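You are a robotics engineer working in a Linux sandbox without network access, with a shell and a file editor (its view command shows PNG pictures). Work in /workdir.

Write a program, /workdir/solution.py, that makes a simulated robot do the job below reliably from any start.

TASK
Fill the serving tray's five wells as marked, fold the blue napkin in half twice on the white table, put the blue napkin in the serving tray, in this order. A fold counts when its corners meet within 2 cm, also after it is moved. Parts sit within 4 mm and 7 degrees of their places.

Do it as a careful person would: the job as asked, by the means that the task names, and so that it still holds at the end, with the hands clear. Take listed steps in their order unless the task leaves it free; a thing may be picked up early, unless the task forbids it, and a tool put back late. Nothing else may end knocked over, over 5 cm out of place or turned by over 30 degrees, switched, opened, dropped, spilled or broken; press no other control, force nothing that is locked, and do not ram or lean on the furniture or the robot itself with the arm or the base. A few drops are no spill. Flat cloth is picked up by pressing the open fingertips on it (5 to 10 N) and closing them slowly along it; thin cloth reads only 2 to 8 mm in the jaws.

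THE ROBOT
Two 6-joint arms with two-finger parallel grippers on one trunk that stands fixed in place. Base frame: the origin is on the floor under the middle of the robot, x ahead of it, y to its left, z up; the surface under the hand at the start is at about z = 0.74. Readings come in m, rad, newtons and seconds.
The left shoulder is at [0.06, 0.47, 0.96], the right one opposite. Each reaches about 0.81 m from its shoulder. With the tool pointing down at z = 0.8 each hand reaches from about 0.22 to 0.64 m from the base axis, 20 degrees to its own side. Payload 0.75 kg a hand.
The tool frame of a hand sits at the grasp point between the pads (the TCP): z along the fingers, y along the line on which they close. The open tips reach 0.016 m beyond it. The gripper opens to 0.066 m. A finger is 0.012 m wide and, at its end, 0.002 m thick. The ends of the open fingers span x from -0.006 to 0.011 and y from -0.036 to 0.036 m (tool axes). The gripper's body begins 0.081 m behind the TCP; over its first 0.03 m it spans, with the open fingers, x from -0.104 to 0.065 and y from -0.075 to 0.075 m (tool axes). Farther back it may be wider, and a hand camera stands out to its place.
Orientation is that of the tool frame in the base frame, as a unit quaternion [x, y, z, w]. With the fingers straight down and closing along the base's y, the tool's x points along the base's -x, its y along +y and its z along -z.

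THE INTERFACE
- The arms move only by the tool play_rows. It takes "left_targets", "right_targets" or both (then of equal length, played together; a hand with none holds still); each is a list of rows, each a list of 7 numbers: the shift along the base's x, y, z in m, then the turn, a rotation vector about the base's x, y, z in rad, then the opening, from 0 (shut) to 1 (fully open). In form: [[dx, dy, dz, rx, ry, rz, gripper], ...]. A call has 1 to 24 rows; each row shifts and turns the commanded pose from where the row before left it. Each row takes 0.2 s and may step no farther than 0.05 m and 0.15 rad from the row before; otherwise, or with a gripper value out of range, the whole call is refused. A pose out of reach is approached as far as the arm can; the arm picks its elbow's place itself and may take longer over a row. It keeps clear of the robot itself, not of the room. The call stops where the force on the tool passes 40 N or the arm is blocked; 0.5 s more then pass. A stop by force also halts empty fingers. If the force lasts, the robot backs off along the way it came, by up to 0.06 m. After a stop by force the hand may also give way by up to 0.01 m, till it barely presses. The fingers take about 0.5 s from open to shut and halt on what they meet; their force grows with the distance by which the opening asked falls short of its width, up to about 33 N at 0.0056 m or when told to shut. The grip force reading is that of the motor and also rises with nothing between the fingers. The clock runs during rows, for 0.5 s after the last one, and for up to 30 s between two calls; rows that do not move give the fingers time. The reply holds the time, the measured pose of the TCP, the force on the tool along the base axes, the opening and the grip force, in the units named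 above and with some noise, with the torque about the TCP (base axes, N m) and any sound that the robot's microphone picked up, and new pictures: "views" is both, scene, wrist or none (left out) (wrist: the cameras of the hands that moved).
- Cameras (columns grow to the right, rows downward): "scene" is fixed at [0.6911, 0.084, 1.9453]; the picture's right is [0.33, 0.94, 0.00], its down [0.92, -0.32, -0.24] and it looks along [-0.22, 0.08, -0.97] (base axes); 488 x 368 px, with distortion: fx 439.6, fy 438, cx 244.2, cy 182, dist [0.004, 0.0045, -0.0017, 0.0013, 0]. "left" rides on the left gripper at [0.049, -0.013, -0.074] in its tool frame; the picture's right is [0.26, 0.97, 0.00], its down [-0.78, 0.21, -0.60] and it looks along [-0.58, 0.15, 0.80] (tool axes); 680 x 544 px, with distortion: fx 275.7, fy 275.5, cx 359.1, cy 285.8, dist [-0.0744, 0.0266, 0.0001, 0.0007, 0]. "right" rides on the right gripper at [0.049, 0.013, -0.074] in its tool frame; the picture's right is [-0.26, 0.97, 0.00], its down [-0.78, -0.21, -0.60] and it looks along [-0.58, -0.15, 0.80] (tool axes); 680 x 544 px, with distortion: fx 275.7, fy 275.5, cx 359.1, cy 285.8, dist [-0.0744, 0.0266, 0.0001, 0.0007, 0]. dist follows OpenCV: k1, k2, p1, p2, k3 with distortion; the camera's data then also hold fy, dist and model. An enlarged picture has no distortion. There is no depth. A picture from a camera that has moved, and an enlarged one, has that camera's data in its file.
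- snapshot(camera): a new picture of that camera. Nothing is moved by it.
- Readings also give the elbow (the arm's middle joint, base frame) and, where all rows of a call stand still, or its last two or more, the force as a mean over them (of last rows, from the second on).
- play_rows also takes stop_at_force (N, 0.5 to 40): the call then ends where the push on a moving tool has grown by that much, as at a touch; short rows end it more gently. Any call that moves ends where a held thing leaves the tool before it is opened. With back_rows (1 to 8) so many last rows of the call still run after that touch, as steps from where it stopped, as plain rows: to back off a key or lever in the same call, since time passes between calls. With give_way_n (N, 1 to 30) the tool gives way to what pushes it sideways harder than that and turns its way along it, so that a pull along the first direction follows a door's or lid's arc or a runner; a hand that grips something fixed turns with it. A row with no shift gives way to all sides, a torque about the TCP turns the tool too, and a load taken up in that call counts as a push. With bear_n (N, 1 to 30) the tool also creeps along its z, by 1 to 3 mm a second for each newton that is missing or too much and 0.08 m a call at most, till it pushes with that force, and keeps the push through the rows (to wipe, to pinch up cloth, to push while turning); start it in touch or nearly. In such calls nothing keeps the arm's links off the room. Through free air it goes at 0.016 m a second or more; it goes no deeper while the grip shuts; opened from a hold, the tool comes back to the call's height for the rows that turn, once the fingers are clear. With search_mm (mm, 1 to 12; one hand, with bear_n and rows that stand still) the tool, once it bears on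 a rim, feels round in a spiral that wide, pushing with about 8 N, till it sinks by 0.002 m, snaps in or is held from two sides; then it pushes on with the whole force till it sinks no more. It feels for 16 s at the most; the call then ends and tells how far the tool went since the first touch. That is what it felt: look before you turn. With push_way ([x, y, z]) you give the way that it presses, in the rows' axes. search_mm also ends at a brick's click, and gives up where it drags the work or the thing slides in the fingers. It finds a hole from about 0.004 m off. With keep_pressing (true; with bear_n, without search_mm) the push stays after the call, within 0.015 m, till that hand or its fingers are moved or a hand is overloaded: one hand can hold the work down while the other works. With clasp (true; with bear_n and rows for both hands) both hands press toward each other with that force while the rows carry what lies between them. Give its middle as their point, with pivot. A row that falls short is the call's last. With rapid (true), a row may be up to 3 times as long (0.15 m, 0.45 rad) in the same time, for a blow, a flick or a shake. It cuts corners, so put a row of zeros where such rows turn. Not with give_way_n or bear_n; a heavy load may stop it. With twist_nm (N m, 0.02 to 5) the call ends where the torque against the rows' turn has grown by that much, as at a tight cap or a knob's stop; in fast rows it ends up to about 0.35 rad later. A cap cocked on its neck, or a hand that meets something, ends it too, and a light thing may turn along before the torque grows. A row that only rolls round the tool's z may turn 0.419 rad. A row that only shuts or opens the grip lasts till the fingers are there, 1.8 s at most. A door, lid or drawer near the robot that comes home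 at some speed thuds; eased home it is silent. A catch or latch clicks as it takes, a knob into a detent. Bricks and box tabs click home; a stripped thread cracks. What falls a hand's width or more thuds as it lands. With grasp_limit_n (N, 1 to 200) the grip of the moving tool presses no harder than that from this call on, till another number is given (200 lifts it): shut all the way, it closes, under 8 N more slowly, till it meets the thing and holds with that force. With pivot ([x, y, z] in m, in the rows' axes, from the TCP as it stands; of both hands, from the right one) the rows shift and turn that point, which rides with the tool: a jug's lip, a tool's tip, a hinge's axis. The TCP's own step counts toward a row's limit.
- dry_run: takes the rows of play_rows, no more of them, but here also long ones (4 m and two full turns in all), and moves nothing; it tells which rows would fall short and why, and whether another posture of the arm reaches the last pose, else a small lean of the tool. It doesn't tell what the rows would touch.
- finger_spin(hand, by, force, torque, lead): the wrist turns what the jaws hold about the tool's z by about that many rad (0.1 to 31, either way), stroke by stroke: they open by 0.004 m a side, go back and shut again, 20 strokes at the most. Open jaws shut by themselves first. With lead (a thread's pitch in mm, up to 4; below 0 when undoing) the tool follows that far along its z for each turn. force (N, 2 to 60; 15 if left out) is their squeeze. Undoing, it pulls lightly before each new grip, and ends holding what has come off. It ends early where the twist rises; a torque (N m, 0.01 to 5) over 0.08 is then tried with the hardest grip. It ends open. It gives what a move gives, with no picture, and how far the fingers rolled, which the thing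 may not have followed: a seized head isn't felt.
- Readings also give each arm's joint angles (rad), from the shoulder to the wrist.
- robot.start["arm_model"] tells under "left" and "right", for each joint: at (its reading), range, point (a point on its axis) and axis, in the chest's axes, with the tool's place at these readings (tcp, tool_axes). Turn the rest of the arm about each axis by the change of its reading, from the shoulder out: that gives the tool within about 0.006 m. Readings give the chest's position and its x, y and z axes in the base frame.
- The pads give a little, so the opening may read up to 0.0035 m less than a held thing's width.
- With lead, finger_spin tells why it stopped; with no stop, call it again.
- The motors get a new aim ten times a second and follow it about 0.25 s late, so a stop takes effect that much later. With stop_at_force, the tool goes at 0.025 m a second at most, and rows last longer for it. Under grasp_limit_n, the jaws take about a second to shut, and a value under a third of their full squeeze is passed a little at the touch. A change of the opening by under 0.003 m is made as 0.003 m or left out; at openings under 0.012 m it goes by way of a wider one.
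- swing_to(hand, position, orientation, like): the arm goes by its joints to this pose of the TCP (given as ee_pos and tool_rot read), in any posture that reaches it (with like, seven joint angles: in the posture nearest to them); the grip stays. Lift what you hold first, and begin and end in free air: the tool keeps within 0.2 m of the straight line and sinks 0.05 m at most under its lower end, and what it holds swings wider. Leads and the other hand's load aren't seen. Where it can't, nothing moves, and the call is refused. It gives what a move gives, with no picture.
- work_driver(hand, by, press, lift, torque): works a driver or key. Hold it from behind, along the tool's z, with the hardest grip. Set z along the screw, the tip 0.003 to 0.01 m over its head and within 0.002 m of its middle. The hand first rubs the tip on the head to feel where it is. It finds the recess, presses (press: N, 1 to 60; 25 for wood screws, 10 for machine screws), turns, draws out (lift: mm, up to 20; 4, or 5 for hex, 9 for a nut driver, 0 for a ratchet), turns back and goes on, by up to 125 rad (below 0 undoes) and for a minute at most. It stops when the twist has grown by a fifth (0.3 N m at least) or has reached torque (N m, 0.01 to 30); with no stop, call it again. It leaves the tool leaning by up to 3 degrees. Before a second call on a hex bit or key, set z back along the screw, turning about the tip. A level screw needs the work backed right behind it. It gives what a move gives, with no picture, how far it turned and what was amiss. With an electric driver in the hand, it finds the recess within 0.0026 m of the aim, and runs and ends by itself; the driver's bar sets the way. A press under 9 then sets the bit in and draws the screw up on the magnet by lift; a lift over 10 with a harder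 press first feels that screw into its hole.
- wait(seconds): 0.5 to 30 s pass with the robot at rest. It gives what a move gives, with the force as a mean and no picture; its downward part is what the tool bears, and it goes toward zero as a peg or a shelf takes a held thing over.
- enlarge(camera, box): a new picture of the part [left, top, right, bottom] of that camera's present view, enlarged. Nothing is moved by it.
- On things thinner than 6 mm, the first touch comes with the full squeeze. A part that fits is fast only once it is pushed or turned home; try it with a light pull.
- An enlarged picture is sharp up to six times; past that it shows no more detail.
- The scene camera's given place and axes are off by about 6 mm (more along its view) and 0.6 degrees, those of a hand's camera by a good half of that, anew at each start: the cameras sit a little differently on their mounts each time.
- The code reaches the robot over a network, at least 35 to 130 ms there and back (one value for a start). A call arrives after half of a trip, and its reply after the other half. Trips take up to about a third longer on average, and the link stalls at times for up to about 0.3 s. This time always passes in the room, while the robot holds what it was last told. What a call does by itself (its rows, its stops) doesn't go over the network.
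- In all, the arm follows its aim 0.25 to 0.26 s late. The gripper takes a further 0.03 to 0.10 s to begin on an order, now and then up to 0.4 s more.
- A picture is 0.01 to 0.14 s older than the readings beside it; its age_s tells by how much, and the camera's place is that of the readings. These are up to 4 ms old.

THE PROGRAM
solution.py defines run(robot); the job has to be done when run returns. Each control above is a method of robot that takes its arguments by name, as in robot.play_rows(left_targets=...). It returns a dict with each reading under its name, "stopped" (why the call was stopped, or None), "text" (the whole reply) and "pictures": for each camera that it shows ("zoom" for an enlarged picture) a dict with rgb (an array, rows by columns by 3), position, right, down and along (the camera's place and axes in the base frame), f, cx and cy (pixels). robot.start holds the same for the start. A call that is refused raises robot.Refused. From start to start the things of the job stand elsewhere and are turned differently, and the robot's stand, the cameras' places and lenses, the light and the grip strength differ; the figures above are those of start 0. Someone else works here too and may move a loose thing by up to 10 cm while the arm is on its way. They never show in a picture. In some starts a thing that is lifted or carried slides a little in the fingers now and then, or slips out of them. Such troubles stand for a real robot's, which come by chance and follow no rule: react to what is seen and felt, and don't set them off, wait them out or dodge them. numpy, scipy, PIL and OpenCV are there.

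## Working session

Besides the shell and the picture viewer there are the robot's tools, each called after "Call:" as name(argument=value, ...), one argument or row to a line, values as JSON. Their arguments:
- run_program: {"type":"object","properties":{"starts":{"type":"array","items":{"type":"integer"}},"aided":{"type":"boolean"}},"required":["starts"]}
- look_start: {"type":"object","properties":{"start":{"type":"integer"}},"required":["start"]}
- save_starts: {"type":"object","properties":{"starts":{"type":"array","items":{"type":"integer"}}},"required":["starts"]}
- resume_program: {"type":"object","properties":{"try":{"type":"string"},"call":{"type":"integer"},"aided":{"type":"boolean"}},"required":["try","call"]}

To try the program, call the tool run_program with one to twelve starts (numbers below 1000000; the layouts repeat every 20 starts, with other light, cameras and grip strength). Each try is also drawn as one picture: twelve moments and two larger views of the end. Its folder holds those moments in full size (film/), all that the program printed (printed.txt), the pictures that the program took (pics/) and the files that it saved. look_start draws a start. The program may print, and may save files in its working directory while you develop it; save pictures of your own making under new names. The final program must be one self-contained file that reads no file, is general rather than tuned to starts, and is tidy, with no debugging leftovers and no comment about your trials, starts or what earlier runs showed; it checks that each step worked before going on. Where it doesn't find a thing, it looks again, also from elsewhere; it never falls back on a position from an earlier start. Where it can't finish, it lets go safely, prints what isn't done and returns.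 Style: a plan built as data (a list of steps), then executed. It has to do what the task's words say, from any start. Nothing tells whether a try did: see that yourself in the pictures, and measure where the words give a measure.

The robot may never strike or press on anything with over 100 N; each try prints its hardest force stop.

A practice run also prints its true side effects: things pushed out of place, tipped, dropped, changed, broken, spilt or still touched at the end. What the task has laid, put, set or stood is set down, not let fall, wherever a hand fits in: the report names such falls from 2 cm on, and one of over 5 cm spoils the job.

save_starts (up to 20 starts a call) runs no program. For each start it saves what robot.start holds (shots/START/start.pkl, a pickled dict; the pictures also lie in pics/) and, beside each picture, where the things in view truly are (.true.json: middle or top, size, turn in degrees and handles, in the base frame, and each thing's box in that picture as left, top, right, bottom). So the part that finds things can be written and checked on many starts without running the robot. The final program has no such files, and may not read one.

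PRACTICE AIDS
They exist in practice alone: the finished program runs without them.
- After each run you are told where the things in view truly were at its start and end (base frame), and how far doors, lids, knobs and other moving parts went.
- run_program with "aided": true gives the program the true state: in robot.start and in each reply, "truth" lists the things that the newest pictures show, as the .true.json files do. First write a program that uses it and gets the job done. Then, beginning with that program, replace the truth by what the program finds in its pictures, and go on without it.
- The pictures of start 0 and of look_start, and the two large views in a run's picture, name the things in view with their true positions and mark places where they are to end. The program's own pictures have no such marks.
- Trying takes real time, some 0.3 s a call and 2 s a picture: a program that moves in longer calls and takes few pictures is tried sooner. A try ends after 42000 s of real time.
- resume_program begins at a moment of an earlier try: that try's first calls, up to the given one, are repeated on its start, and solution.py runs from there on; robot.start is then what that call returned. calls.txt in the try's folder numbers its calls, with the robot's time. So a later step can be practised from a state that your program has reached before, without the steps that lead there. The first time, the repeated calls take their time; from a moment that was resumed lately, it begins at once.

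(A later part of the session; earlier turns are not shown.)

```bash
cd /workdir; cat src/e_fill.py
```

```text
# ---------------------------------------------------------------- filling the wells

DOWN = [0, 0, -1]
PAD = np.array([0.0025, 0.0, 0.0])
CRUISE_Z = TABLE_Z + 0.138
PARKS = {"left": ([0.24, 0.56, 1.0], [0.12, 0.70, 1.0]), "right": ([0.24, -0.50, 1.0], [0.12, -0.66, 1.0])}
ROBOT_PLATE = np.array([[[-0.3, -0.7, 0.0], [0.19, 0.7, 0.84]]])
HAND_BOXES = np.array([[[-0.026, -0.076, -0.098], [0.026, 0.076, -0.068]], [[-0.106, -0.023, -0.135], [-0.03, 0.023, -0.092]],
                       [[0.02, -0.03, -0.088], [0.066, 0.03, -0.062]], [[-0.03, -0.03, -0.23], [0.03, 0.03, -0.098]]])
HAND_POINTS = np.concatenate([grid(*np.linspace(low, high, 5).T) for low, high in HAND_BOXES])


def hand_points(opening):
    """Points on the hand, in the tool's frame."""
    fingers = [(x, side * (opening / 2 + 0.003 + 0.34 * back), TIP[2] - back) for back in np.arange(0, 0.085, 0.007)
               for x in np.linspace(-0.002 - 0.35 * back, 0.009 + 0.2 * back, 3) for side in (-1, 1)]
    return np.r_[HAND_POINTS, fingers]


def box_distance(points, boxes):
    beyond = np.maximum(boxes[:, 0] - points[:, None], points[:, None] - boxes[:, 1])
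    return np.linalg.norm(np.maximum(beyond, 0), axis=2).min()


def cruising(arm, tool):
    """This pose, raised if need be till the hand clears all that stands on the table."""
    return arm.leaning(raised(tool, max(0.0, CRUISE_Z - tool[2, 3])), spare=0.008)


def park(body, arms, place=0):
    """Takes the hands out of the scene camera's way."""
    body.travel({arm: [cruising(arm, arm.tool), pose(PARKS[arm.name][place], pointing_down(-0.3 * arm.hand))] for arm in arms})


class Tray:
    """Where the tray stands and where the top of each part is; the parts' frames are kept in the tray's frame."""

    def __init__(self):
        self.frame, self.tops, self.seated = np.eye(4), {}, set()

    def top(self, part):
        return self.frame @ self.tops[part]

    def seat(self, part):
        """Where the part's top is when it stands in its well."""
        return self.frame @ pose([part.well_x, WELL_Y, WELL_FLOOR + part.height])

    def is_seated(self, view, part):
        top, match = refine_top(view, part, self.seat(part), np.eye(6)[:2], 0.006)
        note("seated?", part.name, round(match, 2), 1e3 * gap(self.seat(part), top)[:2])
        return match > LEAST_MATCH and np.linalg.norm(gap(self.seat(part), top)[:2]) < 0.004

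    def put(self, part, top):
        self.tops[part] = inverse(self.frame) @ top

    def survey(self, body):
        """Finds the tray and its parts from above, with the arms parked elsewhere if something is missing."""
        for place in range(2):
            park(body, body.arms.values(), place)
            rough = spot_tray(body.scene_view())
            view = body.scene_view(apply(rough, np.c_[CORNER_SIGNS * (TRAY_HALF + 0.04), np.zeros(4)]))
            found = fit_tray(view, rough)
            if found is None:
                continue
            self.frame, shift = found
            body.scene_shift += shift
            view.camera[:3, 3] += shift
            tops = {part: self.seat(part) for part in PARTS if self.is_seated(view, part)}
            self.seated = set(tops)
            for reach in (0.17, 0.28):
                missing = [part for part in PARTS if part not in tops]
                tops.update(spot_parts(view, missing, self.frame, reach, tops))
            self.tops = {part: inverse(self.frame) @ top for part, top in tops.items()}
            if len(tops) == len(PARTS):
                break
        if not self.tops:
            raise Trouble("the tray and its parts are not in sight")
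        return view

    def look(self, body, arm, loose=0.001):
        """The hand camera's picture, placed by the tray's edges in it; None if they are not where they should be."""
        view = body.hand_view(arm)
        for part in self.tops:
            ends = [apply(self.top(part), part.radius * ring(12) - UP * depth) for depth in (0, part.height)]
            cv2.fillConvexPoly(view.hidden, cv2.convexHull(view.project(np.concatenate(ends)).astype(np.int32)), 1)
        for slide in (loose, 0.004):
            moved = arm.take_bearings(view, lambda eye: tray_edges(apply(inverse(self.frame), eye)).moved(self.frame), slide)
            if moved is not None:
                self.frame = moved @ self.frame
                return body.hand_view(arm)
        return None

    def clearance(self, points, apart=None):
        """How near these points come to the tray and the parts other than apart."""
        local = apply(inverse(self.frame), points)
        distances = [box_distance(local, TRAY_BOXES)]
        for part, top in self.tops.items():
            if part != apart:
                beyond = np.c_[np.linalg.norm(local[:, :2] - top[:2, 3], axis=1) - part.radius, local[:, 2] - top[2, 3]]
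                distances.append(np.linalg.norm(np.maximum(beyond, 0), axis=1).min())
        return min(distances)


def get_bearings(body, tray):
    """Finds the tray and the parts, learns how the left hand truly lies, and tells the two shakers apart."""
    arm, views = body.left, [tray.survey(body)]
    for turned, aside in ((-0.7, 0.03), (0.7, -0.03), (0.0, 0.06), (-1.4, -0.06)):
        middle = tray.frame[:3, 3] + UP * 0.165
        yaw = arm.bearing(middle) + turned
        over = arm.leaning(pose(middle + aside * np.cross(UP, level(arm.bearing(middle))), pointing_down(yaw)), spare=0.03)
        body.travel({arm: over}, {arm: FULL_OPENING}, views="wrist")
        views += filter(None, [tray.look(body, arm)])
        if len(views) > 2:
            break
    if len(views) < 2:
        raise Trouble("the left hand's camera does not find the tray")
    loose = [part for part in (PEPPER, SALT) if part in tray.tops and part not in tray.seated]
    lights = sorted((side_light(views, part, tray.top(part)), index) for index, part in enumerate(loose))
    note("shakers", lights)
    if len(loose) == 2:
        tray.tops[PEPPER], tray.tops[SALT] = [tray.tops[loose[index]] for _, index in lights]
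    elif loose and not tray.seated & {PEPPER, SALT}:
        tray.tops[SALT if lights[0][0] > 0.24 else PEPPER] = tray.tops.pop(loose[0])


def holding(part, top, axes):
    """The tool's pose when it holds the part whose top is there."""
    return pose(top[:3, 3] - UP * part.depth - axes[:3, :3] @ PAD, axes)


def wide_opening(part):
    return min(FULL_OPENING, 2 * part.radius + 0.022)


def choose_grips(arm, tray, part, tried):
    """The tool's axes for taking the part and for seating it: equally leant, in reach, clear, and with a good view.

    Those like the tried ones are shunned.
    """
    landmarks = apply(tray.frame, tray_edges(UP).points)

    def options(top, lean, opening):
        for yaw in np.radians(np.arange(0, 360, 12)):
            tool = holding(part, top, pointing_down(yaw, lean))
            if not arm.reaches(tool, 0.012):
                continue
            points = apply(tool, hand_points(opening))
            room = min(tray.clearance(points, part), box_distance(points, ROBOT_PLATE))
            seen = apply(inverse(tool @ arm.mount), landmarks)
            in_view = (abs(seen[:, 0]) < 1.1 * seen[:, 2]) & (abs(seen[:, 1] + 0.6 * seen[:, 2]) < 0.4 * seen[:, 2])
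            if room > 0.002:
                again = sum(np.linalg.norm(gap(tool, other)) < 0.3 for other in tried)
                strain = 12 * max(0.0, arm.span(tool) - 0.54)
                yield 0.008 / min(room, 0.014) + 20 / (in_view.sum() + 8) + 0.4 * again + strain, arm.angles_for(tool)[5], tool

    choices = []
    for lean in np.radians([0, 8, -8, 16, -16, 22, -22, 28, -28, 33, -33, 38, -38, 43, -43]):
        if choices and min(choice[0] for choice in choices) < 1.4 + 1.5 * abs(lean):
            break
        if part.holes and lean < -0.3:
            continue
        places = list(options(tray.seat(part), lean, 2 * part.radius + 0.008))
        for cost, roll, pick in options(tray.top(part), lean, wide_opening(part)) if places else ():
            choices += [(cost + more + 1.5 * abs(lean) + 0.2 * abs(end - roll) + 0.05 * abs(roll - arm.angles[5]), pick, place)
                        for more, end, place in places if abs(end - roll) < 2.2]
    if not choices:
        raise Trouble(f"there is no room to hold the {part.name}")
    cost, pick, place = min(choices, key=lambda choice: choice[0])
    note("grips", part.name, round(cost, 2), "lean", np.degrees(np.arccos(min(1, -pick[2, 2]))).round(), np.sign(pick[2, 0]), np.degrees([arm.angles_for(t)[5] for t in (pick, place)]),
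         "room", round(1e3 * tray.clearance(apply(pick, hand_points(wide_opening(part))), part)), round(1e3 * tray.clearance(apply(place, hand_points(2 * part.radius + 0.008)), part)))
    return pick, place


def take_part(body, tray, part, axes):
    """Grips the part where it stands; returns the frame of its top in the tool's frame, or None if that failed."""
    arm = body.left

    def over(height):
        return raised(holding(part, tray.top(part), axes), height + part.depth + TIP[2])

    def sight(*searches):
        view, top = tray.look(body, arm) or body.hand_view(arm), tray.top(part)
        for match, reach in searches:
            top, score = refine_top(view, part, top, np.eye(6)[:2], reach, match)
            note("sighted", part.name, round(score, 2), 1e3 * gap(tray.top(part), top)[:2], 1e3 * gap(holding(part, top, axes), arm.tool)[:3])
            if score < LEAST_MATCH:
                return False
        tray.put(part, top)
        return True

    body.travel({arm: [cruising(arm, arm.tool), cruising(arm, over(0.02)), over(0.02)]}, {arm: wide_opening(part)}, views="wrist")
    if not sight((top_match, 0.015)):
        return None
    if np.linalg.norm(gap(arm.tool, over(0.02))[:2]) > 0.006:
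        body.travel({arm: over(0.016)})
    body.ease(arm, PAD, apply(over(0.005), PAD), 0.012, views="wrist")
    if not sight((top_match, 0.005), (close_match, 0.003)):
        return None
    goal = apply(tray.top(part), -UP * part.depth)
    if not body.ease(arm, PAD, goal, 0.012) and apply(arm.tool, PAD)[2] < goal[2] + 0.005:
        body.grip({arm: 0.0}, rows=3, views="wrist")
        if abs(arm.width - 2 * part.radius + 0.001) < 0.005 and sight((close_match, 0.005)):
            return inverse(arm.tool) @ tray.top(part)
        body.grip({arm: wide_opening(part)})
    body.move({arm: raised(arm.tool, 0.04)}, step=0.02)
    return None


def carry_way(arm, tray, part, held, goal):
    """The lowest way to the goal on which the hand and the part in it clear the other things."""
    foot = apply(held, np.concatenate([part.radius * ring(12) - UP * share * part.height for share in (0.5, 1)]))
    points = np.r_[hand_points(arm.width), foot]
    for height in np.arange(goal[2, 3], goal[2, 3] + 0.09, 0.008):
        ends = [raised(tool, max(0.0, height - tool[2, 3])) for tool in (arm.tool, goal)]
        if min(tray.clearance(apply(tool, points), part) for tool in straight(*ends, 0.01)[:-1] or ends) > 0.012:
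            break
    return [*ends, goal]


def find_in_hand(view, part, top, across):
    """The frame of the held part's top, expected at top, with across the line on which the fingers close.

    None if the part has tilted or slid too far to be seated.
    """
    ways = np.array([[*np.cross(across, UP), 0, 0, 0], [*UP, 0, 0, 0], [0, 0, 0, *(25 * across)]])
    slid, best = refine_top(view, part, top, ways if part.wall else np.eye(6)[:2], 0.008, close_match)
    same, step = close_match(view, part, top, np.zeros((1, 6)), 0.0008)[0], gap(top, slid)
    note("in hand", round(same, 2), round(best, 2), 1e3 * step)
    if same > max(LEAST_MATCH, best - 0.15):
        return top
    slight = np.linalg.norm(step[3:]) < 0.06 if part.wall else np.linalg.norm(step[:2]) < 0.001
    return slid if slight and best > LEAST_MATCH else None


def seat_part(body, tray, part, held, axes):
    """Lowers the held part into its well and lets go; False, with the hand raised, if it slides or does not go in."""
    arm, depth = body.left, BLOCK_TOP - WELL_FLOOR

    def over_well():
        top = pose(tray.seat(part)[:3, 3] + UP * (depth + 0.018), axes[:3, :3] @ held[:3, :3])
        return nudged(top, np.r_[0, 0, 0, np.cross(top[:3, 2], UP)]) @ inverse(held)

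    def rim():
        return apply(tray.frame, [part.well_x, WELL_Y, BLOCK_TOP])

    def foot():
        """The place of the part's foot from the middle of the well's rim, by a look at both."""
        nonlocal held
        tray.put(part, arm.tool @ held)
        view = tray.look(body, arm) if arm.width > part.radius else None
        top = view and find_in_hand(view, part, arm.tool @ held, arm.tool[:3, 1])
        if top is None:
            raise Trouble(f"the {part.name} or the tray has moved")
        held = inverse(arm.tool) @ top
        note("foot", part.name, 1e3 * (apply(top, -UP * part.height) - rim()))
        return apply(top, -UP * part.height) - rim()

    def lower(height):
        body.ease(arm, apply(held, -UP * part.height), rim() + UP * height, 0.004, views="wrist")
        return foot()

    try:
        body.travel({arm: carry_way(arm, tray, part, held, over_well())}, step=0.03, views="wrist")
        if np.linalg.norm(foot()[:2]) > 0.006:
            body.travel({arm: over_well()})
        for height in (0.011, 0.006, 0.004, 0.003, 0.002):
            if np.linalg.norm(lower(height)[:2]) < 0.0008 and height < 0.01:
                break
        lower(-0.002)
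        if lower(-depth - 0.0015)[2] > 0.004 - depth:
            note("SEARCH", body.grip({arm: 0.0}, rows=3, bear_n=6, search_mm=4, push_way=DOWN, views="wrist"))
            if foot()[2] > 0.004 - depth:
                raise Trouble(f"the {part.name} is caught on the rim")
    except Trouble as trouble:
        note("NOT SEATED", trouble)
        body.move({arm: raised(arm.tool, 0.03)}, step=0.015)
        return False
    body.grip({arm: 2 * part.radius + 0.008}, rows=2)
    body.travel({arm: raised(arm.aim_tool, 0.045)}, step=0.015, views="wrist")
    tray.put(part, tray.seat(part))
    return True


def put_back(body, tray, part, held, grip):
    """Stands the held part where it was taken; grip is the tool's pose of that moment in the tray's frame."""
    arm = body.left
    if arm.width > part.radius and tray.look(body, arm) is None:
        tray.survey(body)
    if arm.width > part.radius:
        body.travel({arm: carry_way(arm, tray, part, held, raised(tray.frame @ grip, 0.045))}, step=0.03)
        body.travel({arm: raised(tray.frame @ grip, 0.012)}, step=0.015)
        body.grip({arm: 0.0}, rows=7, bear_n=2, push_way=DOWN)
    body.grip({arm: wide_opening(part)}, rows=4)
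    body.move({arm: raised(arm.tool, 0.045)}, step=0.015)


def fill_well(body, tray, part):
    """Takes the part to its well; if it is not where it was seen, slides or is lost, it is sought and taken again."""
    arm, tried = body.left, []
    for attempt in range(7):
        if attempt:
            get_bearings(body, tray)
        if part in tray.tops and part not in tray.seated:
            pick, place = choose_grips(arm, tray, part, tried)
            tried += [pick, place]
            held = take_part(body, tray, part, pick)
            if held is None:
                continue
            grip = inverse(tray.frame) @ arm.tool
            if not seat_part(body, tray, part, held, place):
                put_back(body, tray, part, held, grip)
            elif tray.is_seated(tray.look(body, arm) or body.hand_view(arm), part):
                tray.seated.add(part)
        if part in tray.seated:
            return
    raise Trouble(f"the {part.name} is not in its well")
```

```bash
cd /workdir; cat src/b_arm.py
```

```text
# ---------------------------------------------------------------- the arms

FULL_OPENING = 0.066
TIP = np.array([0.0035, 0.0, 0.016])
FINGER_OUTLINE = np.array([[0.01593, 0.01748, -0.02], [0.00856, 0.0005, 0.01757],
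                           [-0.00134, 0.00007, 0.01647], [-0.02433, 0.00638, -0.048]])
FINGER_LOOK = (1.0, 0.9, 0.9, 0.0)
MOVING_JOINTS = [0, 1, 3, 4, 5, 6]
LONGEST_SPAN = 0.586


class Trouble(Exception):
    """A step did not work out."""


def finger_outlines(width):
    return [(FINGER_OUTLINE + [0, width / 2, 0]) * [1, side, 1] for side in (-1, 1)]


def finger_edges(width):
    edges = Edges()
    for outline in finger_outlines(width):
        for index, count in enumerate((14, 5, 20)):
            ends = outline[index:index + 2]
            edges += Edges.line(*(ends if outline[0, 1] > 0 else ends[::-1]), FINGER_LOOK, count)
    return edges


class Arm:
    """One arm: its kinematics, and what the pictures have shown of how its tool truly lies.

    The error of the readings is put down to offsets of the six joints, of the tool on the wrist, and of the whole arm
    in the scene camera's frame. Each fitted hand picture refines these offsets.
    """

    SPREAD = np.r_[0.012, 0.012, 0.015, 0.03, 0.025, 0.04, [0.001] * 3, 0.004, 0.004, 0.01, 0.015, 0.015, 0.002, 0.012]
    UNEXPLAINED = np.r_[[0.001] * 3, [0.003] * 3]

    def __init__(self, name, start):
        self.name, self.hand = name, 1 if name == "right" else -1
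        model = start["arm_model"][name]
        chest = pose(start["chest position"], np.array(start["chest axes"]).T)
        self.joint_points = apply(chest, np.array(model["point"])[MOVING_JOINTS])
        self.joint_axes = unit(np.array(model["axis"])[MOVING_JOINTS] @ chest[:3, :3].T)
        self.rest_angles = np.array(model["at"])[MOVING_JOINTS]
        self.limits = np.array(model["range"])[MOVING_JOINTS]
        self.rest_tool = chest @ pose(model["tcp"], Rotation.from_matrix(np.array(model["tool_axes"]).T).as_matrix())
        self.shoulder = self.joint_points[1]
        self.wrist = apply(inverse(self.rest_tool), self.joint_points[4])
        self.offsets = np.zeros(len(self.SPREAD))
        self.covariance = np.diag(self.SPREAD ** 2)
        self.extra = np.zeros(6)
        self.read(start)
        self.senses = np.zeros(6)
        self.restart(nudged(self.reading, 0.85 * self.lead(self.angles)))
        self.opening = min(self.width, FULL_OPENING)
        self.mount = inverse(self.reading) @ View(start["pictures"][name]).camera
        self.mount_share = 0.5

    def read(self, reply):
        name = self.name
        self.reading = pose(reply[name + "_ee_pos"], Rotation.from_quat(reply[name + "_tool_rot"]).as_matrix())
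        self.angles = np.array(reply[name + "_joint angles"])[MOVING_JOINTS]
        self.width = reply[name + "_width"]
        self.force = np.array(reply.get(name + "_mean force", reply[name + "_contact_force"]))
        self.torque = np.array(reply[name + "_wrist_torque"])

    def restart(self, command):
        """Takes note that the robot holds this command and has come to rest."""
        self.command, self.aim, self.trim = command, self.reading, np.zeros(6)

    def correct(self):
        """Takes what the arm has fallen short of its aim as something to make up for in the next short moves."""
        self.trim, self.aim = self.trim + gap(self.reading, self.aim), self.reading

    def lead(self, angles):
        """How far the command has to be ahead of the reading to make up for weight and for the joints' friction."""
        tool, slopes = self.kinematics(angles)
        lever = -slopes[2] - np.cross(slopes[3:].T, tool[:3, :3] @ self.wrist)[:, 2]
        sag = [0, 3.02 * lever[1] - 0.23, 0.98 * lever[2] + 0.21, 0, 0.04 - 2.24 * slopes[2, 4], 0]
        slack = np.array([0.25, 0.03 + 1.46 * lever[1], 0.47, 0.12, 0.08, 0.32])
        return slopes @ np.radians(0.9 * slack * self.senses - sag)

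    def rows(self, plan, plain):
        """The rows of play_rows for a list of readings with their openings, and the command after each of them.

        Plain rows keep the lead as it is. A row that moves the fingers gets a small shift, or it would wait for them.
        """
        rows, commands, aim, angles, opening = [], [self.command], self.aim, self.angles_for(self.aim), self.opening
        for reading, width in plan:
            if plain:
                command = nudged(reading, gap(self.aim, self.command))
            else:
                before, angles = angles, self.angles_for(reading)
                self.senses = np.clip(self.senses + wrap(angles - before) / 0.001, -1, 1)
                self.trim *= np.exp(-np.linalg.norm(gap(aim, reading)[:3]) / 0.1)
                command = nudged(reading, self.lead(angles) + self.trim)
            step = gap(commands[-1], command)
            if len(plan) > 2 and width != opening and np.linalg.norm(step[:2]) < 0.00095:
                step[:2] += unit(reading[:2, 0]) * np.copysign(0.001, step[:2] @ reading[:2, 0])
            step /= max(1.0, np.linalg.norm(step[:3]) / 0.0495, np.linalg.norm(step[3:]) / 0.148)
            rows.append([*step.tolist(), float(np.clip(width / FULL_OPENING, 0, 1))])
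            commands.append(nudged(commands[-1], step))
            aim, opening = reading, width
        return rows, commands[1:]

    def kinematics(self, angles):
        """The tool's pose at these joint angles, and how it moves with each of them."""
        frame, axes, points = np.eye(4), [], []
        for axis, point, change in zip(self.joint_axes, self.joint_points, angles - self.rest_angles):
            axes.append(frame[:3, :3] @ axis)
            points.append(apply(frame, point))
            rotation = cv2.Rodrigues(axis * change)[0]
            frame = frame @ pose(point - rotation @ point, rotation)
        tool = frame @ self.rest_tool
        return tool, np.r_[np.cross(axes, tool[:3, 3] - points).T, np.transpose(axes)]

    def angles_for(self, tool, wrist=None):
        """The joint angles that give this pose, with the elbow up and the wrist bent down (1), up (-1) or as it is."""
        reach = apply(tool, self.wrist) - self.shoulder
        rest_reach = self.joint_points[4] - self.shoulder
        swing = wrap(heading(reach) - heading(rest_reach)) * self.joint_axes[0, 2]
        angles = np.r_[self.rest_angles[0] + swing, 0.3, 1.6, 0.0, 1.2, 0.0]
        angles[5] = turn_vector(tool[:3, :3] @ self.kinematics(angles)[0][:3, :3].T) @ self.kinematics(angles)[1][3:, 5]
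        for _ in range(14):
            reached, slopes = self.kinematics(angles)
            step = np.linalg.solve(slopes.T @ slopes + 1e-5 * np.eye(6), slopes.T @ gap(reached, tool))
            angles = angles + step / max(1.0, 2.5 * abs(step).max())
            if abs(step).max() < 2e-4:
                break
        if angles[4] * (wrist or self.angles[4]) < 0:
            angles[3:] = angles[3:] * [1, -1, 1] + [np.pi, 0, np.pi]
        return np.r_[angles[:3], wrap(angles[3:])]

    def bring(self, angles, joints, point, target):
        """Changes these three of the angles till the point, given in the tool's frame, is at the target."""
        for _ in range(5):
            tool, slopes = self.kinematics(angles)
            moves = slopes[:3, joints] + np.cross(slopes[3:, joints].T, tool[:3, :3] @ point).T
            angles[joints] += np.linalg.solve(moves.T @ moves + 1e-5 * np.eye(3), moves.T @ (target - apply(tool, point)))
        return self.kinematics(angles)[0]

    def wrist_way(self, angles, wrist_angles, tips):
        """Readings that take the fingertips through these points while the wrist's joints turn evenly to these angles."""
        angles, way = angles.copy(), []
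        for tip, wrist in zip(tips, np.linspace(angles[3:], wrist_angles, len(tips) + 1)[1:]):
            angles[3:] = wrist
            way.append(self.bring(angles, [0, 1, 2], TIP, tip))
        return way

    def span(self, tool):
        """How far the arm is stretched; a wrist below the shoulder counts for more, as the shoulder nears its stop."""
        reach = apply(tool, self.wrist) - self.shoulder - self.shift
        return np.linalg.norm(reach) + 0.28 * max(0.0, -reach[2])

    @property
    def shift(self):
        """Where the base's origin lies by the scene camera's reckoning."""
        return self.offsets[12:15]

    def bearing(self, point):
        return heading(point - self.shoulder)

    def reaches(self, tool, spare=0.0):
        if self.span(tool) > LONGEST_SPAN - spare:
            return False
        angles = self.angles_for(self.reading_for(tool))
        return bool((angles > self.limits[:, 0] + 0.12).all() and (angles < self.limits[:, 1] - 0.12).all())

    def leaning(self, tool, axis=None, spare=0.0):
        """This pose, leant about the fingertips (and about the axis, if given) just enough to be in reach."""
        tip = apply(tool, TIP)
        axis = np.cross(UP, level(self.bearing(tip))) if axis is None else axis
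        options = [nudged(tool, np.r_[0, 0, 0, axis * angle * way], tip)
                   for angle in np.arange(0, 1.0, 0.01) for way in (1, -1)]
        fitting = [option for option in options if self.span(option) <= LONGEST_SPAN - spare]
        return fitting[0] if fitting else min(options, key=self.span)

    def effects(self, reading, angles):
        """How each of the offsets shifts and turns the tool."""
        axes = np.kron(np.eye(2), reading[:3, :3])
        about_up = np.r_[np.cross(UP, reading[:3, 3] - [0.5, 0.1, 0]), UP]
        return np.c_[self.kinematics(angles)[1], axes, np.eye(6)[:, :3], about_up]

    @property
    def tool(self):
        """Where the tool truly is."""
        return nudged(self.reading, self.effects(self.reading, self.angles) @ self.offsets + self.extra)

    @property
    def aim_tool(self):
        """Where the tool would truly be, had it reached its aim."""
        return nudged(self.tool, gap(self.reading, self.aim))

    def reading_for(self, tool, wrist=None):
        """The reading at which the tool truly has this pose."""
        error = self.effects(tool, self.angles_for(tool, wrist)) @ self.offsets + self.extra
        return nudged(tool, -error)

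    def find_mount(self, view):
        """Finds where the hand camera sits on the tool from the outline of the fingers."""
        edges = finger_edges(self.width)
        across, along = np.arange(-0.010, 0.0101, 0.0014), np.arange(-0.018, 0.0181, 0.003)
        shifts = grid(across, across, along) @ self.mount[:3, :3].T
        rough = best_camera(view, edges, self.mount, np.zeros(3), np.c_[shifts, 0 * shifts], 4)
        spread = np.r_[[0.006] * 3, [0.005] * 3]
        fit = Fit(view, lambda x: edges, lambda x: nudged(self.mount, x * spread), gap(self.mount, rough) / spread)
        if fit.share > self.mount_share and fit.count > 40:
            self.mount, self.mount_share = nudged(self.mount, fit.x * spread), fit.share

    def view(self, picture):
        """A hand picture with the camera's true pose as far as known, and the fingers marked as hiding the rest."""
        view = View(picture)
        if self.mount_share < 0.75 and self.width > 0.06:
            self.find_mount(view)
        view.camera = self.tool @ self.mount
        for back, tip, far_tip, root in finger_outlines(self.width):
            outline = np.r_[np.linspace(tip + 1.8 * (back - tip), tip, 8),
                            np.linspace(far_tip, far_tip + 1.3 * (root - far_tip), 8)]
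            pixels = view.project(outline, self.mount)
            border = view.size[0] * (tip[1] > 0)
            rest = [[pixels[-1, 0], 2 * view.size[1]], [border, 2 * view.size[1]], [border, pixels[0, 1]]]
            cv2.fillPoly(view.hidden, [np.r_[pixels, rest].astype(np.int32)], 1)
        view.hidden = cv2.dilate(view.hidden, np.ones((5, 5)))
        return view

    def take_bearings(self, view, edges_from, loose=0.0):
        """Refines the offsets from known edges in a hand picture; edges_from(eye) gives those seen from there.

        The thing with these edges may have slid by about the distance loose. Returns how it has moved, or None if
        the edges are not found.
        """
        effects = self.effects(self.reading, self.angles)
        root = np.linalg.cholesky(self.covariance)
        expected = effects @ self.offsets
        tool = nudged(self.reading, expected)
        slides = loose * np.eye(6)[:, [0, 1, 5]] * [1, 1, 3]
        steps = np.c_[effects @ root, np.diag(self.UNEXPLAINED), slides]
        camera, guess = tool @ self.mount, np.zeros(steps.shape[1])
        edges = edges_from(camera[:3, 3])
        doubt = np.linalg.norm(steps, axis=1)
        rough = camera
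        if doubt[3:].max() > 0.02 or doubt[:3].max() > 0.006:
            shifts, turns = np.arange(-0.036, 0.0361, 0.006), np.arange(-0.12, 0.121, 0.03)
            rough = best_camera(view, edges, camera, tool[:3, 3], grid(shifts, shifts, [0], [0], [0], turns), 5)
        if doubt[3:].max() > 0.012 or doubt[:3].max() > 0.003:
            shifts, turns = np.array([-0.005, 0, 0.005]), np.arange(-0.03, 0.031, 0.015)
            rough = best_camera(view, edges, rough, tool[:3, 3], grid(shifts, shifts, shifts, turns, turns, turns), 3)
            guess = np.linalg.pinv(steps) @ gap(tool, rough @ inverse(self.mount))
        fit = Fit(view, lambda x: edges, lambda x: nudged(self.reading, expected + steps @ x) @ self.mount, guess)
        note("bearings", self.name, fit.count, round(fit.share, 2), round(np.linalg.norm(fit.x), 1), 1e3 * (steps @ fit.x), 1e3 * fit.x[-3:] * loose)
        if fit.count < 25 or fit.share < (0.3 if np.linalg.norm(fit.x) < 2 else 0.55) or np.linalg.norm(fit.x) > 6:
            return None
        size = len(self.offsets)
        self.offsets = self.offsets + root @ fit.x[:size]
        self.covariance = root @ fit.covariance[:size, :size] @ root.T + np.diag((0.01 * self.SPREAD) ** 2)
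        self.extra = self.UNEXPLAINED * fit.x[size:size + 6]
        view.camera = self.tool @ self.mount
        return nudged(np.eye(4), -slides @ fit.x[-3:], self.tool[:3, 3])


def between(start, end, share):
    return nudged(start, share * gap(start, end))


def straight(start, end, step):
    """Poses from after start up to end, no farther apart than step."""
    way = gap(start, end)
    count = int(max(1, np.ceil(np.linalg.norm(way[:3]) / step), np.ceil(np.linalg.norm(way[3:]) / 0.14)))
    return [nudged(start, way * (index + 1) / count) for index in range(count)]


def raised(tool, height):
    return pose(tool[:3, 3] + UP * height, tool)


def tip_at(point, axes):
    """The tool pose that puts the middle between the fingertips at this point."""
    return pose(point - axes[:3, :3] @ TIP, axes)


class Body:
    """The robot: moves its arms to true poses and takes its pictures."""

    def __init__(self, robot):
        self.robot = robot
        self.arms = {name: Arm(name, robot.start) for name in HANDS}
        self.left, self.right = self.arms["left"], self.arms["right"]
        self.overview = View(robot.start["pictures"]["scene"])
        self.scene_shift = np.zeros(3)
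        self.pictures = {}
        for arm in self.arms.values():
            arm.view(robot.start["pictures"][arm.name])

    def play(self, ways, openings=None, **options):
        """Plays a list of readings for each arm, a row each; returns why the arms stopped early, if they did.

        An arm's opening is one number, reached gradually, or a list with one for each row. Where an arm falls a
        little short of a row, the remaining rows are played all the same.
        """
        count = max(len(way) for way in ways.values())
        plans = {}
        for arm, way in ways.items():
            opening = (openings or {}).get(arm, arm.opening)
            widths = opening if np.ndim(opening) else np.linspace(arm.opening, opening, count + 1)[1:]
            plans[arm] = list(zip(way + way[-1:] * (count - len(way)), widths))
        done = 0
        while done < count:
            last = min(done + 24, count)
            parts = {arm: arm.rows(plan[done:last], "bear_n" in options) for arm, plan in plans.items()}
            reply = self.robot.play_rows(**{arm.name + "_targets": rows for arm, (rows, _) in parts.items()},
                                         **{key: options[key] for key in options if last == count or key != "views"})
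            short = re.search(r"out of reach.*?row (\d+)", reply["text"])
            played = int(short.group(1)) if short else last - done
            done += played
            self.pictures = reply["pictures"]
            for arm in self.arms.values():
                arm.read(reply)
            for arm, plan in plans.items():
                (arm.aim, arm.opening), arm.command = plan[done - 1], parts[arm][1][played - 1]
            trace(self, reply, plans)
            astray = max(np.linalg.norm(gap(arm.reading, arm.aim)[:3]) for arm in plans)
            for arm in plans:
                if reply["stopped"] or "bear_n" in options or f"{arm.name} hand out of" in reply["text"]:
                    arm.restart(arm.reading)
            if reply["stopped"]:
                return reply["stopped"]
            if short and astray > 0.04:
                raise Trouble("a pose is out of the arm's reach")
        return None

    def route(self, arm, tools, step):
        """Readings that lead through these true poses; a wide turn goes the way round that the wrist allows."""
        way = [arm.aim]
        for tool in tools:
            ends = way[-1], arm.reading_for(tool)
            angles = [arm.angles_for(end) for end in ends]
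            stages = int(abs(angles[1][5] - angles[0][5]) // 1.8) * 2
            for share in np.arange(1, stages) / max(stages, 1):
                turned = arm.kinematics(angles[0] + share * (angles[1] - angles[0]))[0]
                way += straight(way[-1], pose(between(*ends, share)[:3, 3], turned), step)
            way += straight(way[-1], ends[1], step)
        return way[1:]

    def move(self, goals, openings=None, step=0.04, rest=0, **options):
        """Moves each arm through its true pose or list of them; the arms start together."""
        ways = {arm: self.route(arm, goal if isinstance(goal, list) else [goal], step) for arm, goal in goals.items()}
        return self.play({arm: way + way[-1:] * rest for arm, way in ways.items()}, openings, **options)

    def glide(self, arm, tools, step, **options):
        """Moves through true poses near the straight wrist, in more rows where the joints have to turn fast."""
        coarse = [arm.aim] + self.route(arm, tools, step)
        changes = abs(np.diff([arm.angles_for(tool) for tool in coarse], axis=0)).max(1)
        way = [between(start, end, share) for start, end, change in zip(coarse, coarse[1:], changes)
               for share in np.linspace(0, 1, int(min(5, change // 0.22 + 1)) + 1)[1:]]
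        stopped = self.play({arm: way + way[-1:]}, **options)
        arm.correct()
        return stopped

    def swing(self, arm, reading, wrist):
        """Goes by the joints to a reading, with the wrist bent down (1) or up (-1)."""
        angles = arm.angles_for(reading, wrist)
        arm.senses = np.clip(arm.senses + (angles - arm.angles) / 0.001, -1, 1)
        command = nudged(reading, arm.lead(angles))
        reply = self.robot.swing_to(hand=arm.name, position=command[:3, 3].tolist(),
                                    orientation=Rotation.from_matrix(command[:3, :3]).as_quat().tolist(),
                                    like=np.insert(angles, 2, 0.0).tolist())
        self.pictures = {}
        arm.read(reply)
        arm.aim = reading
        trace(self, reply, [arm])
        arm.restart(arm.reading if reply["stopped"] else command)
        if reply["stopped"] or arm.angles[4] * wrist < 0:
            raise Trouble("the wrist did not turn over")

    def grip(self, openings, rows=1, **options):
        return self.play({arm: [arm.aim] * rows for arm in openings}, openings, **options)

    def travel(self, goals, openings=None, **options):
        """Moves through free air and notes how far each arm fell short."""
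        stopped = self.move(goals, openings, rest=1, **options)
        if stopped:
            raise Trouble(f"an arm was stopped on its way ({stopped})")
        for arm in goals:
            arm.correct()

    def ease(self, arm, point, target, step=0.006, **options):
        """Brings a point of the tool's frame to a target near by, with the shoulder's lift and the wrist alone.

        The tool tilts a little, but no stiff joint has to turn back against its friction.
        """
        angles, start, shift = arm.angles_for(arm.aim), apply(arm.aim, point), target - apply(arm.aim_tool, point)
        shares = np.linspace(0, 1, int(np.linalg.norm(shift) / step) + 2)[1:]
        way = [arm.bring(angles, [1, 3, 4], point, start + share * shift) for share in shares]
        stopped = self.play({arm: way + way[-1:]}, **options)
        arm.correct()
        return stopped

    def settle(self, goals, within=0.0015, tries=3):
        """Brings the arms to their true poses despite the joints' friction."""
        for _ in range(tries):
            self.travel(goals)
            goals = {arm: goal for arm, goal in goals.items() if np.linalg.norm(gap(arm.tool, goal)[:3]) > within}
            if not goals:
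                break

    def hand_view(self, arm):
        """What the hand camera shows now."""
        if arm.name not in self.pictures:
            self.pictures.update(self.robot.snapshot(camera=arm.name)["pictures"])
        return arm.view(self.pictures[arm.name])

    def scene_view(self, points=None):
        """A new picture from the scene camera, enlarged round the points if there are any."""
        if points is None:
            view = View(self.robot.snapshot(camera="scene")["pictures"]["scene"])
        else:
            pixels = self.overview.project(points)
            low = np.clip(pixels.min(0), 0, self.overview.size - 20)
            high = np.clip(pixels.max(0), low + 20, self.overview.size)
            view = View(self.robot.enlarge(camera="scene", box=[int(v) for v in (*low, *high)])["pictures"]["zoom"])
        view.camera[:3, 3] += self.scene_shift
        return view
```

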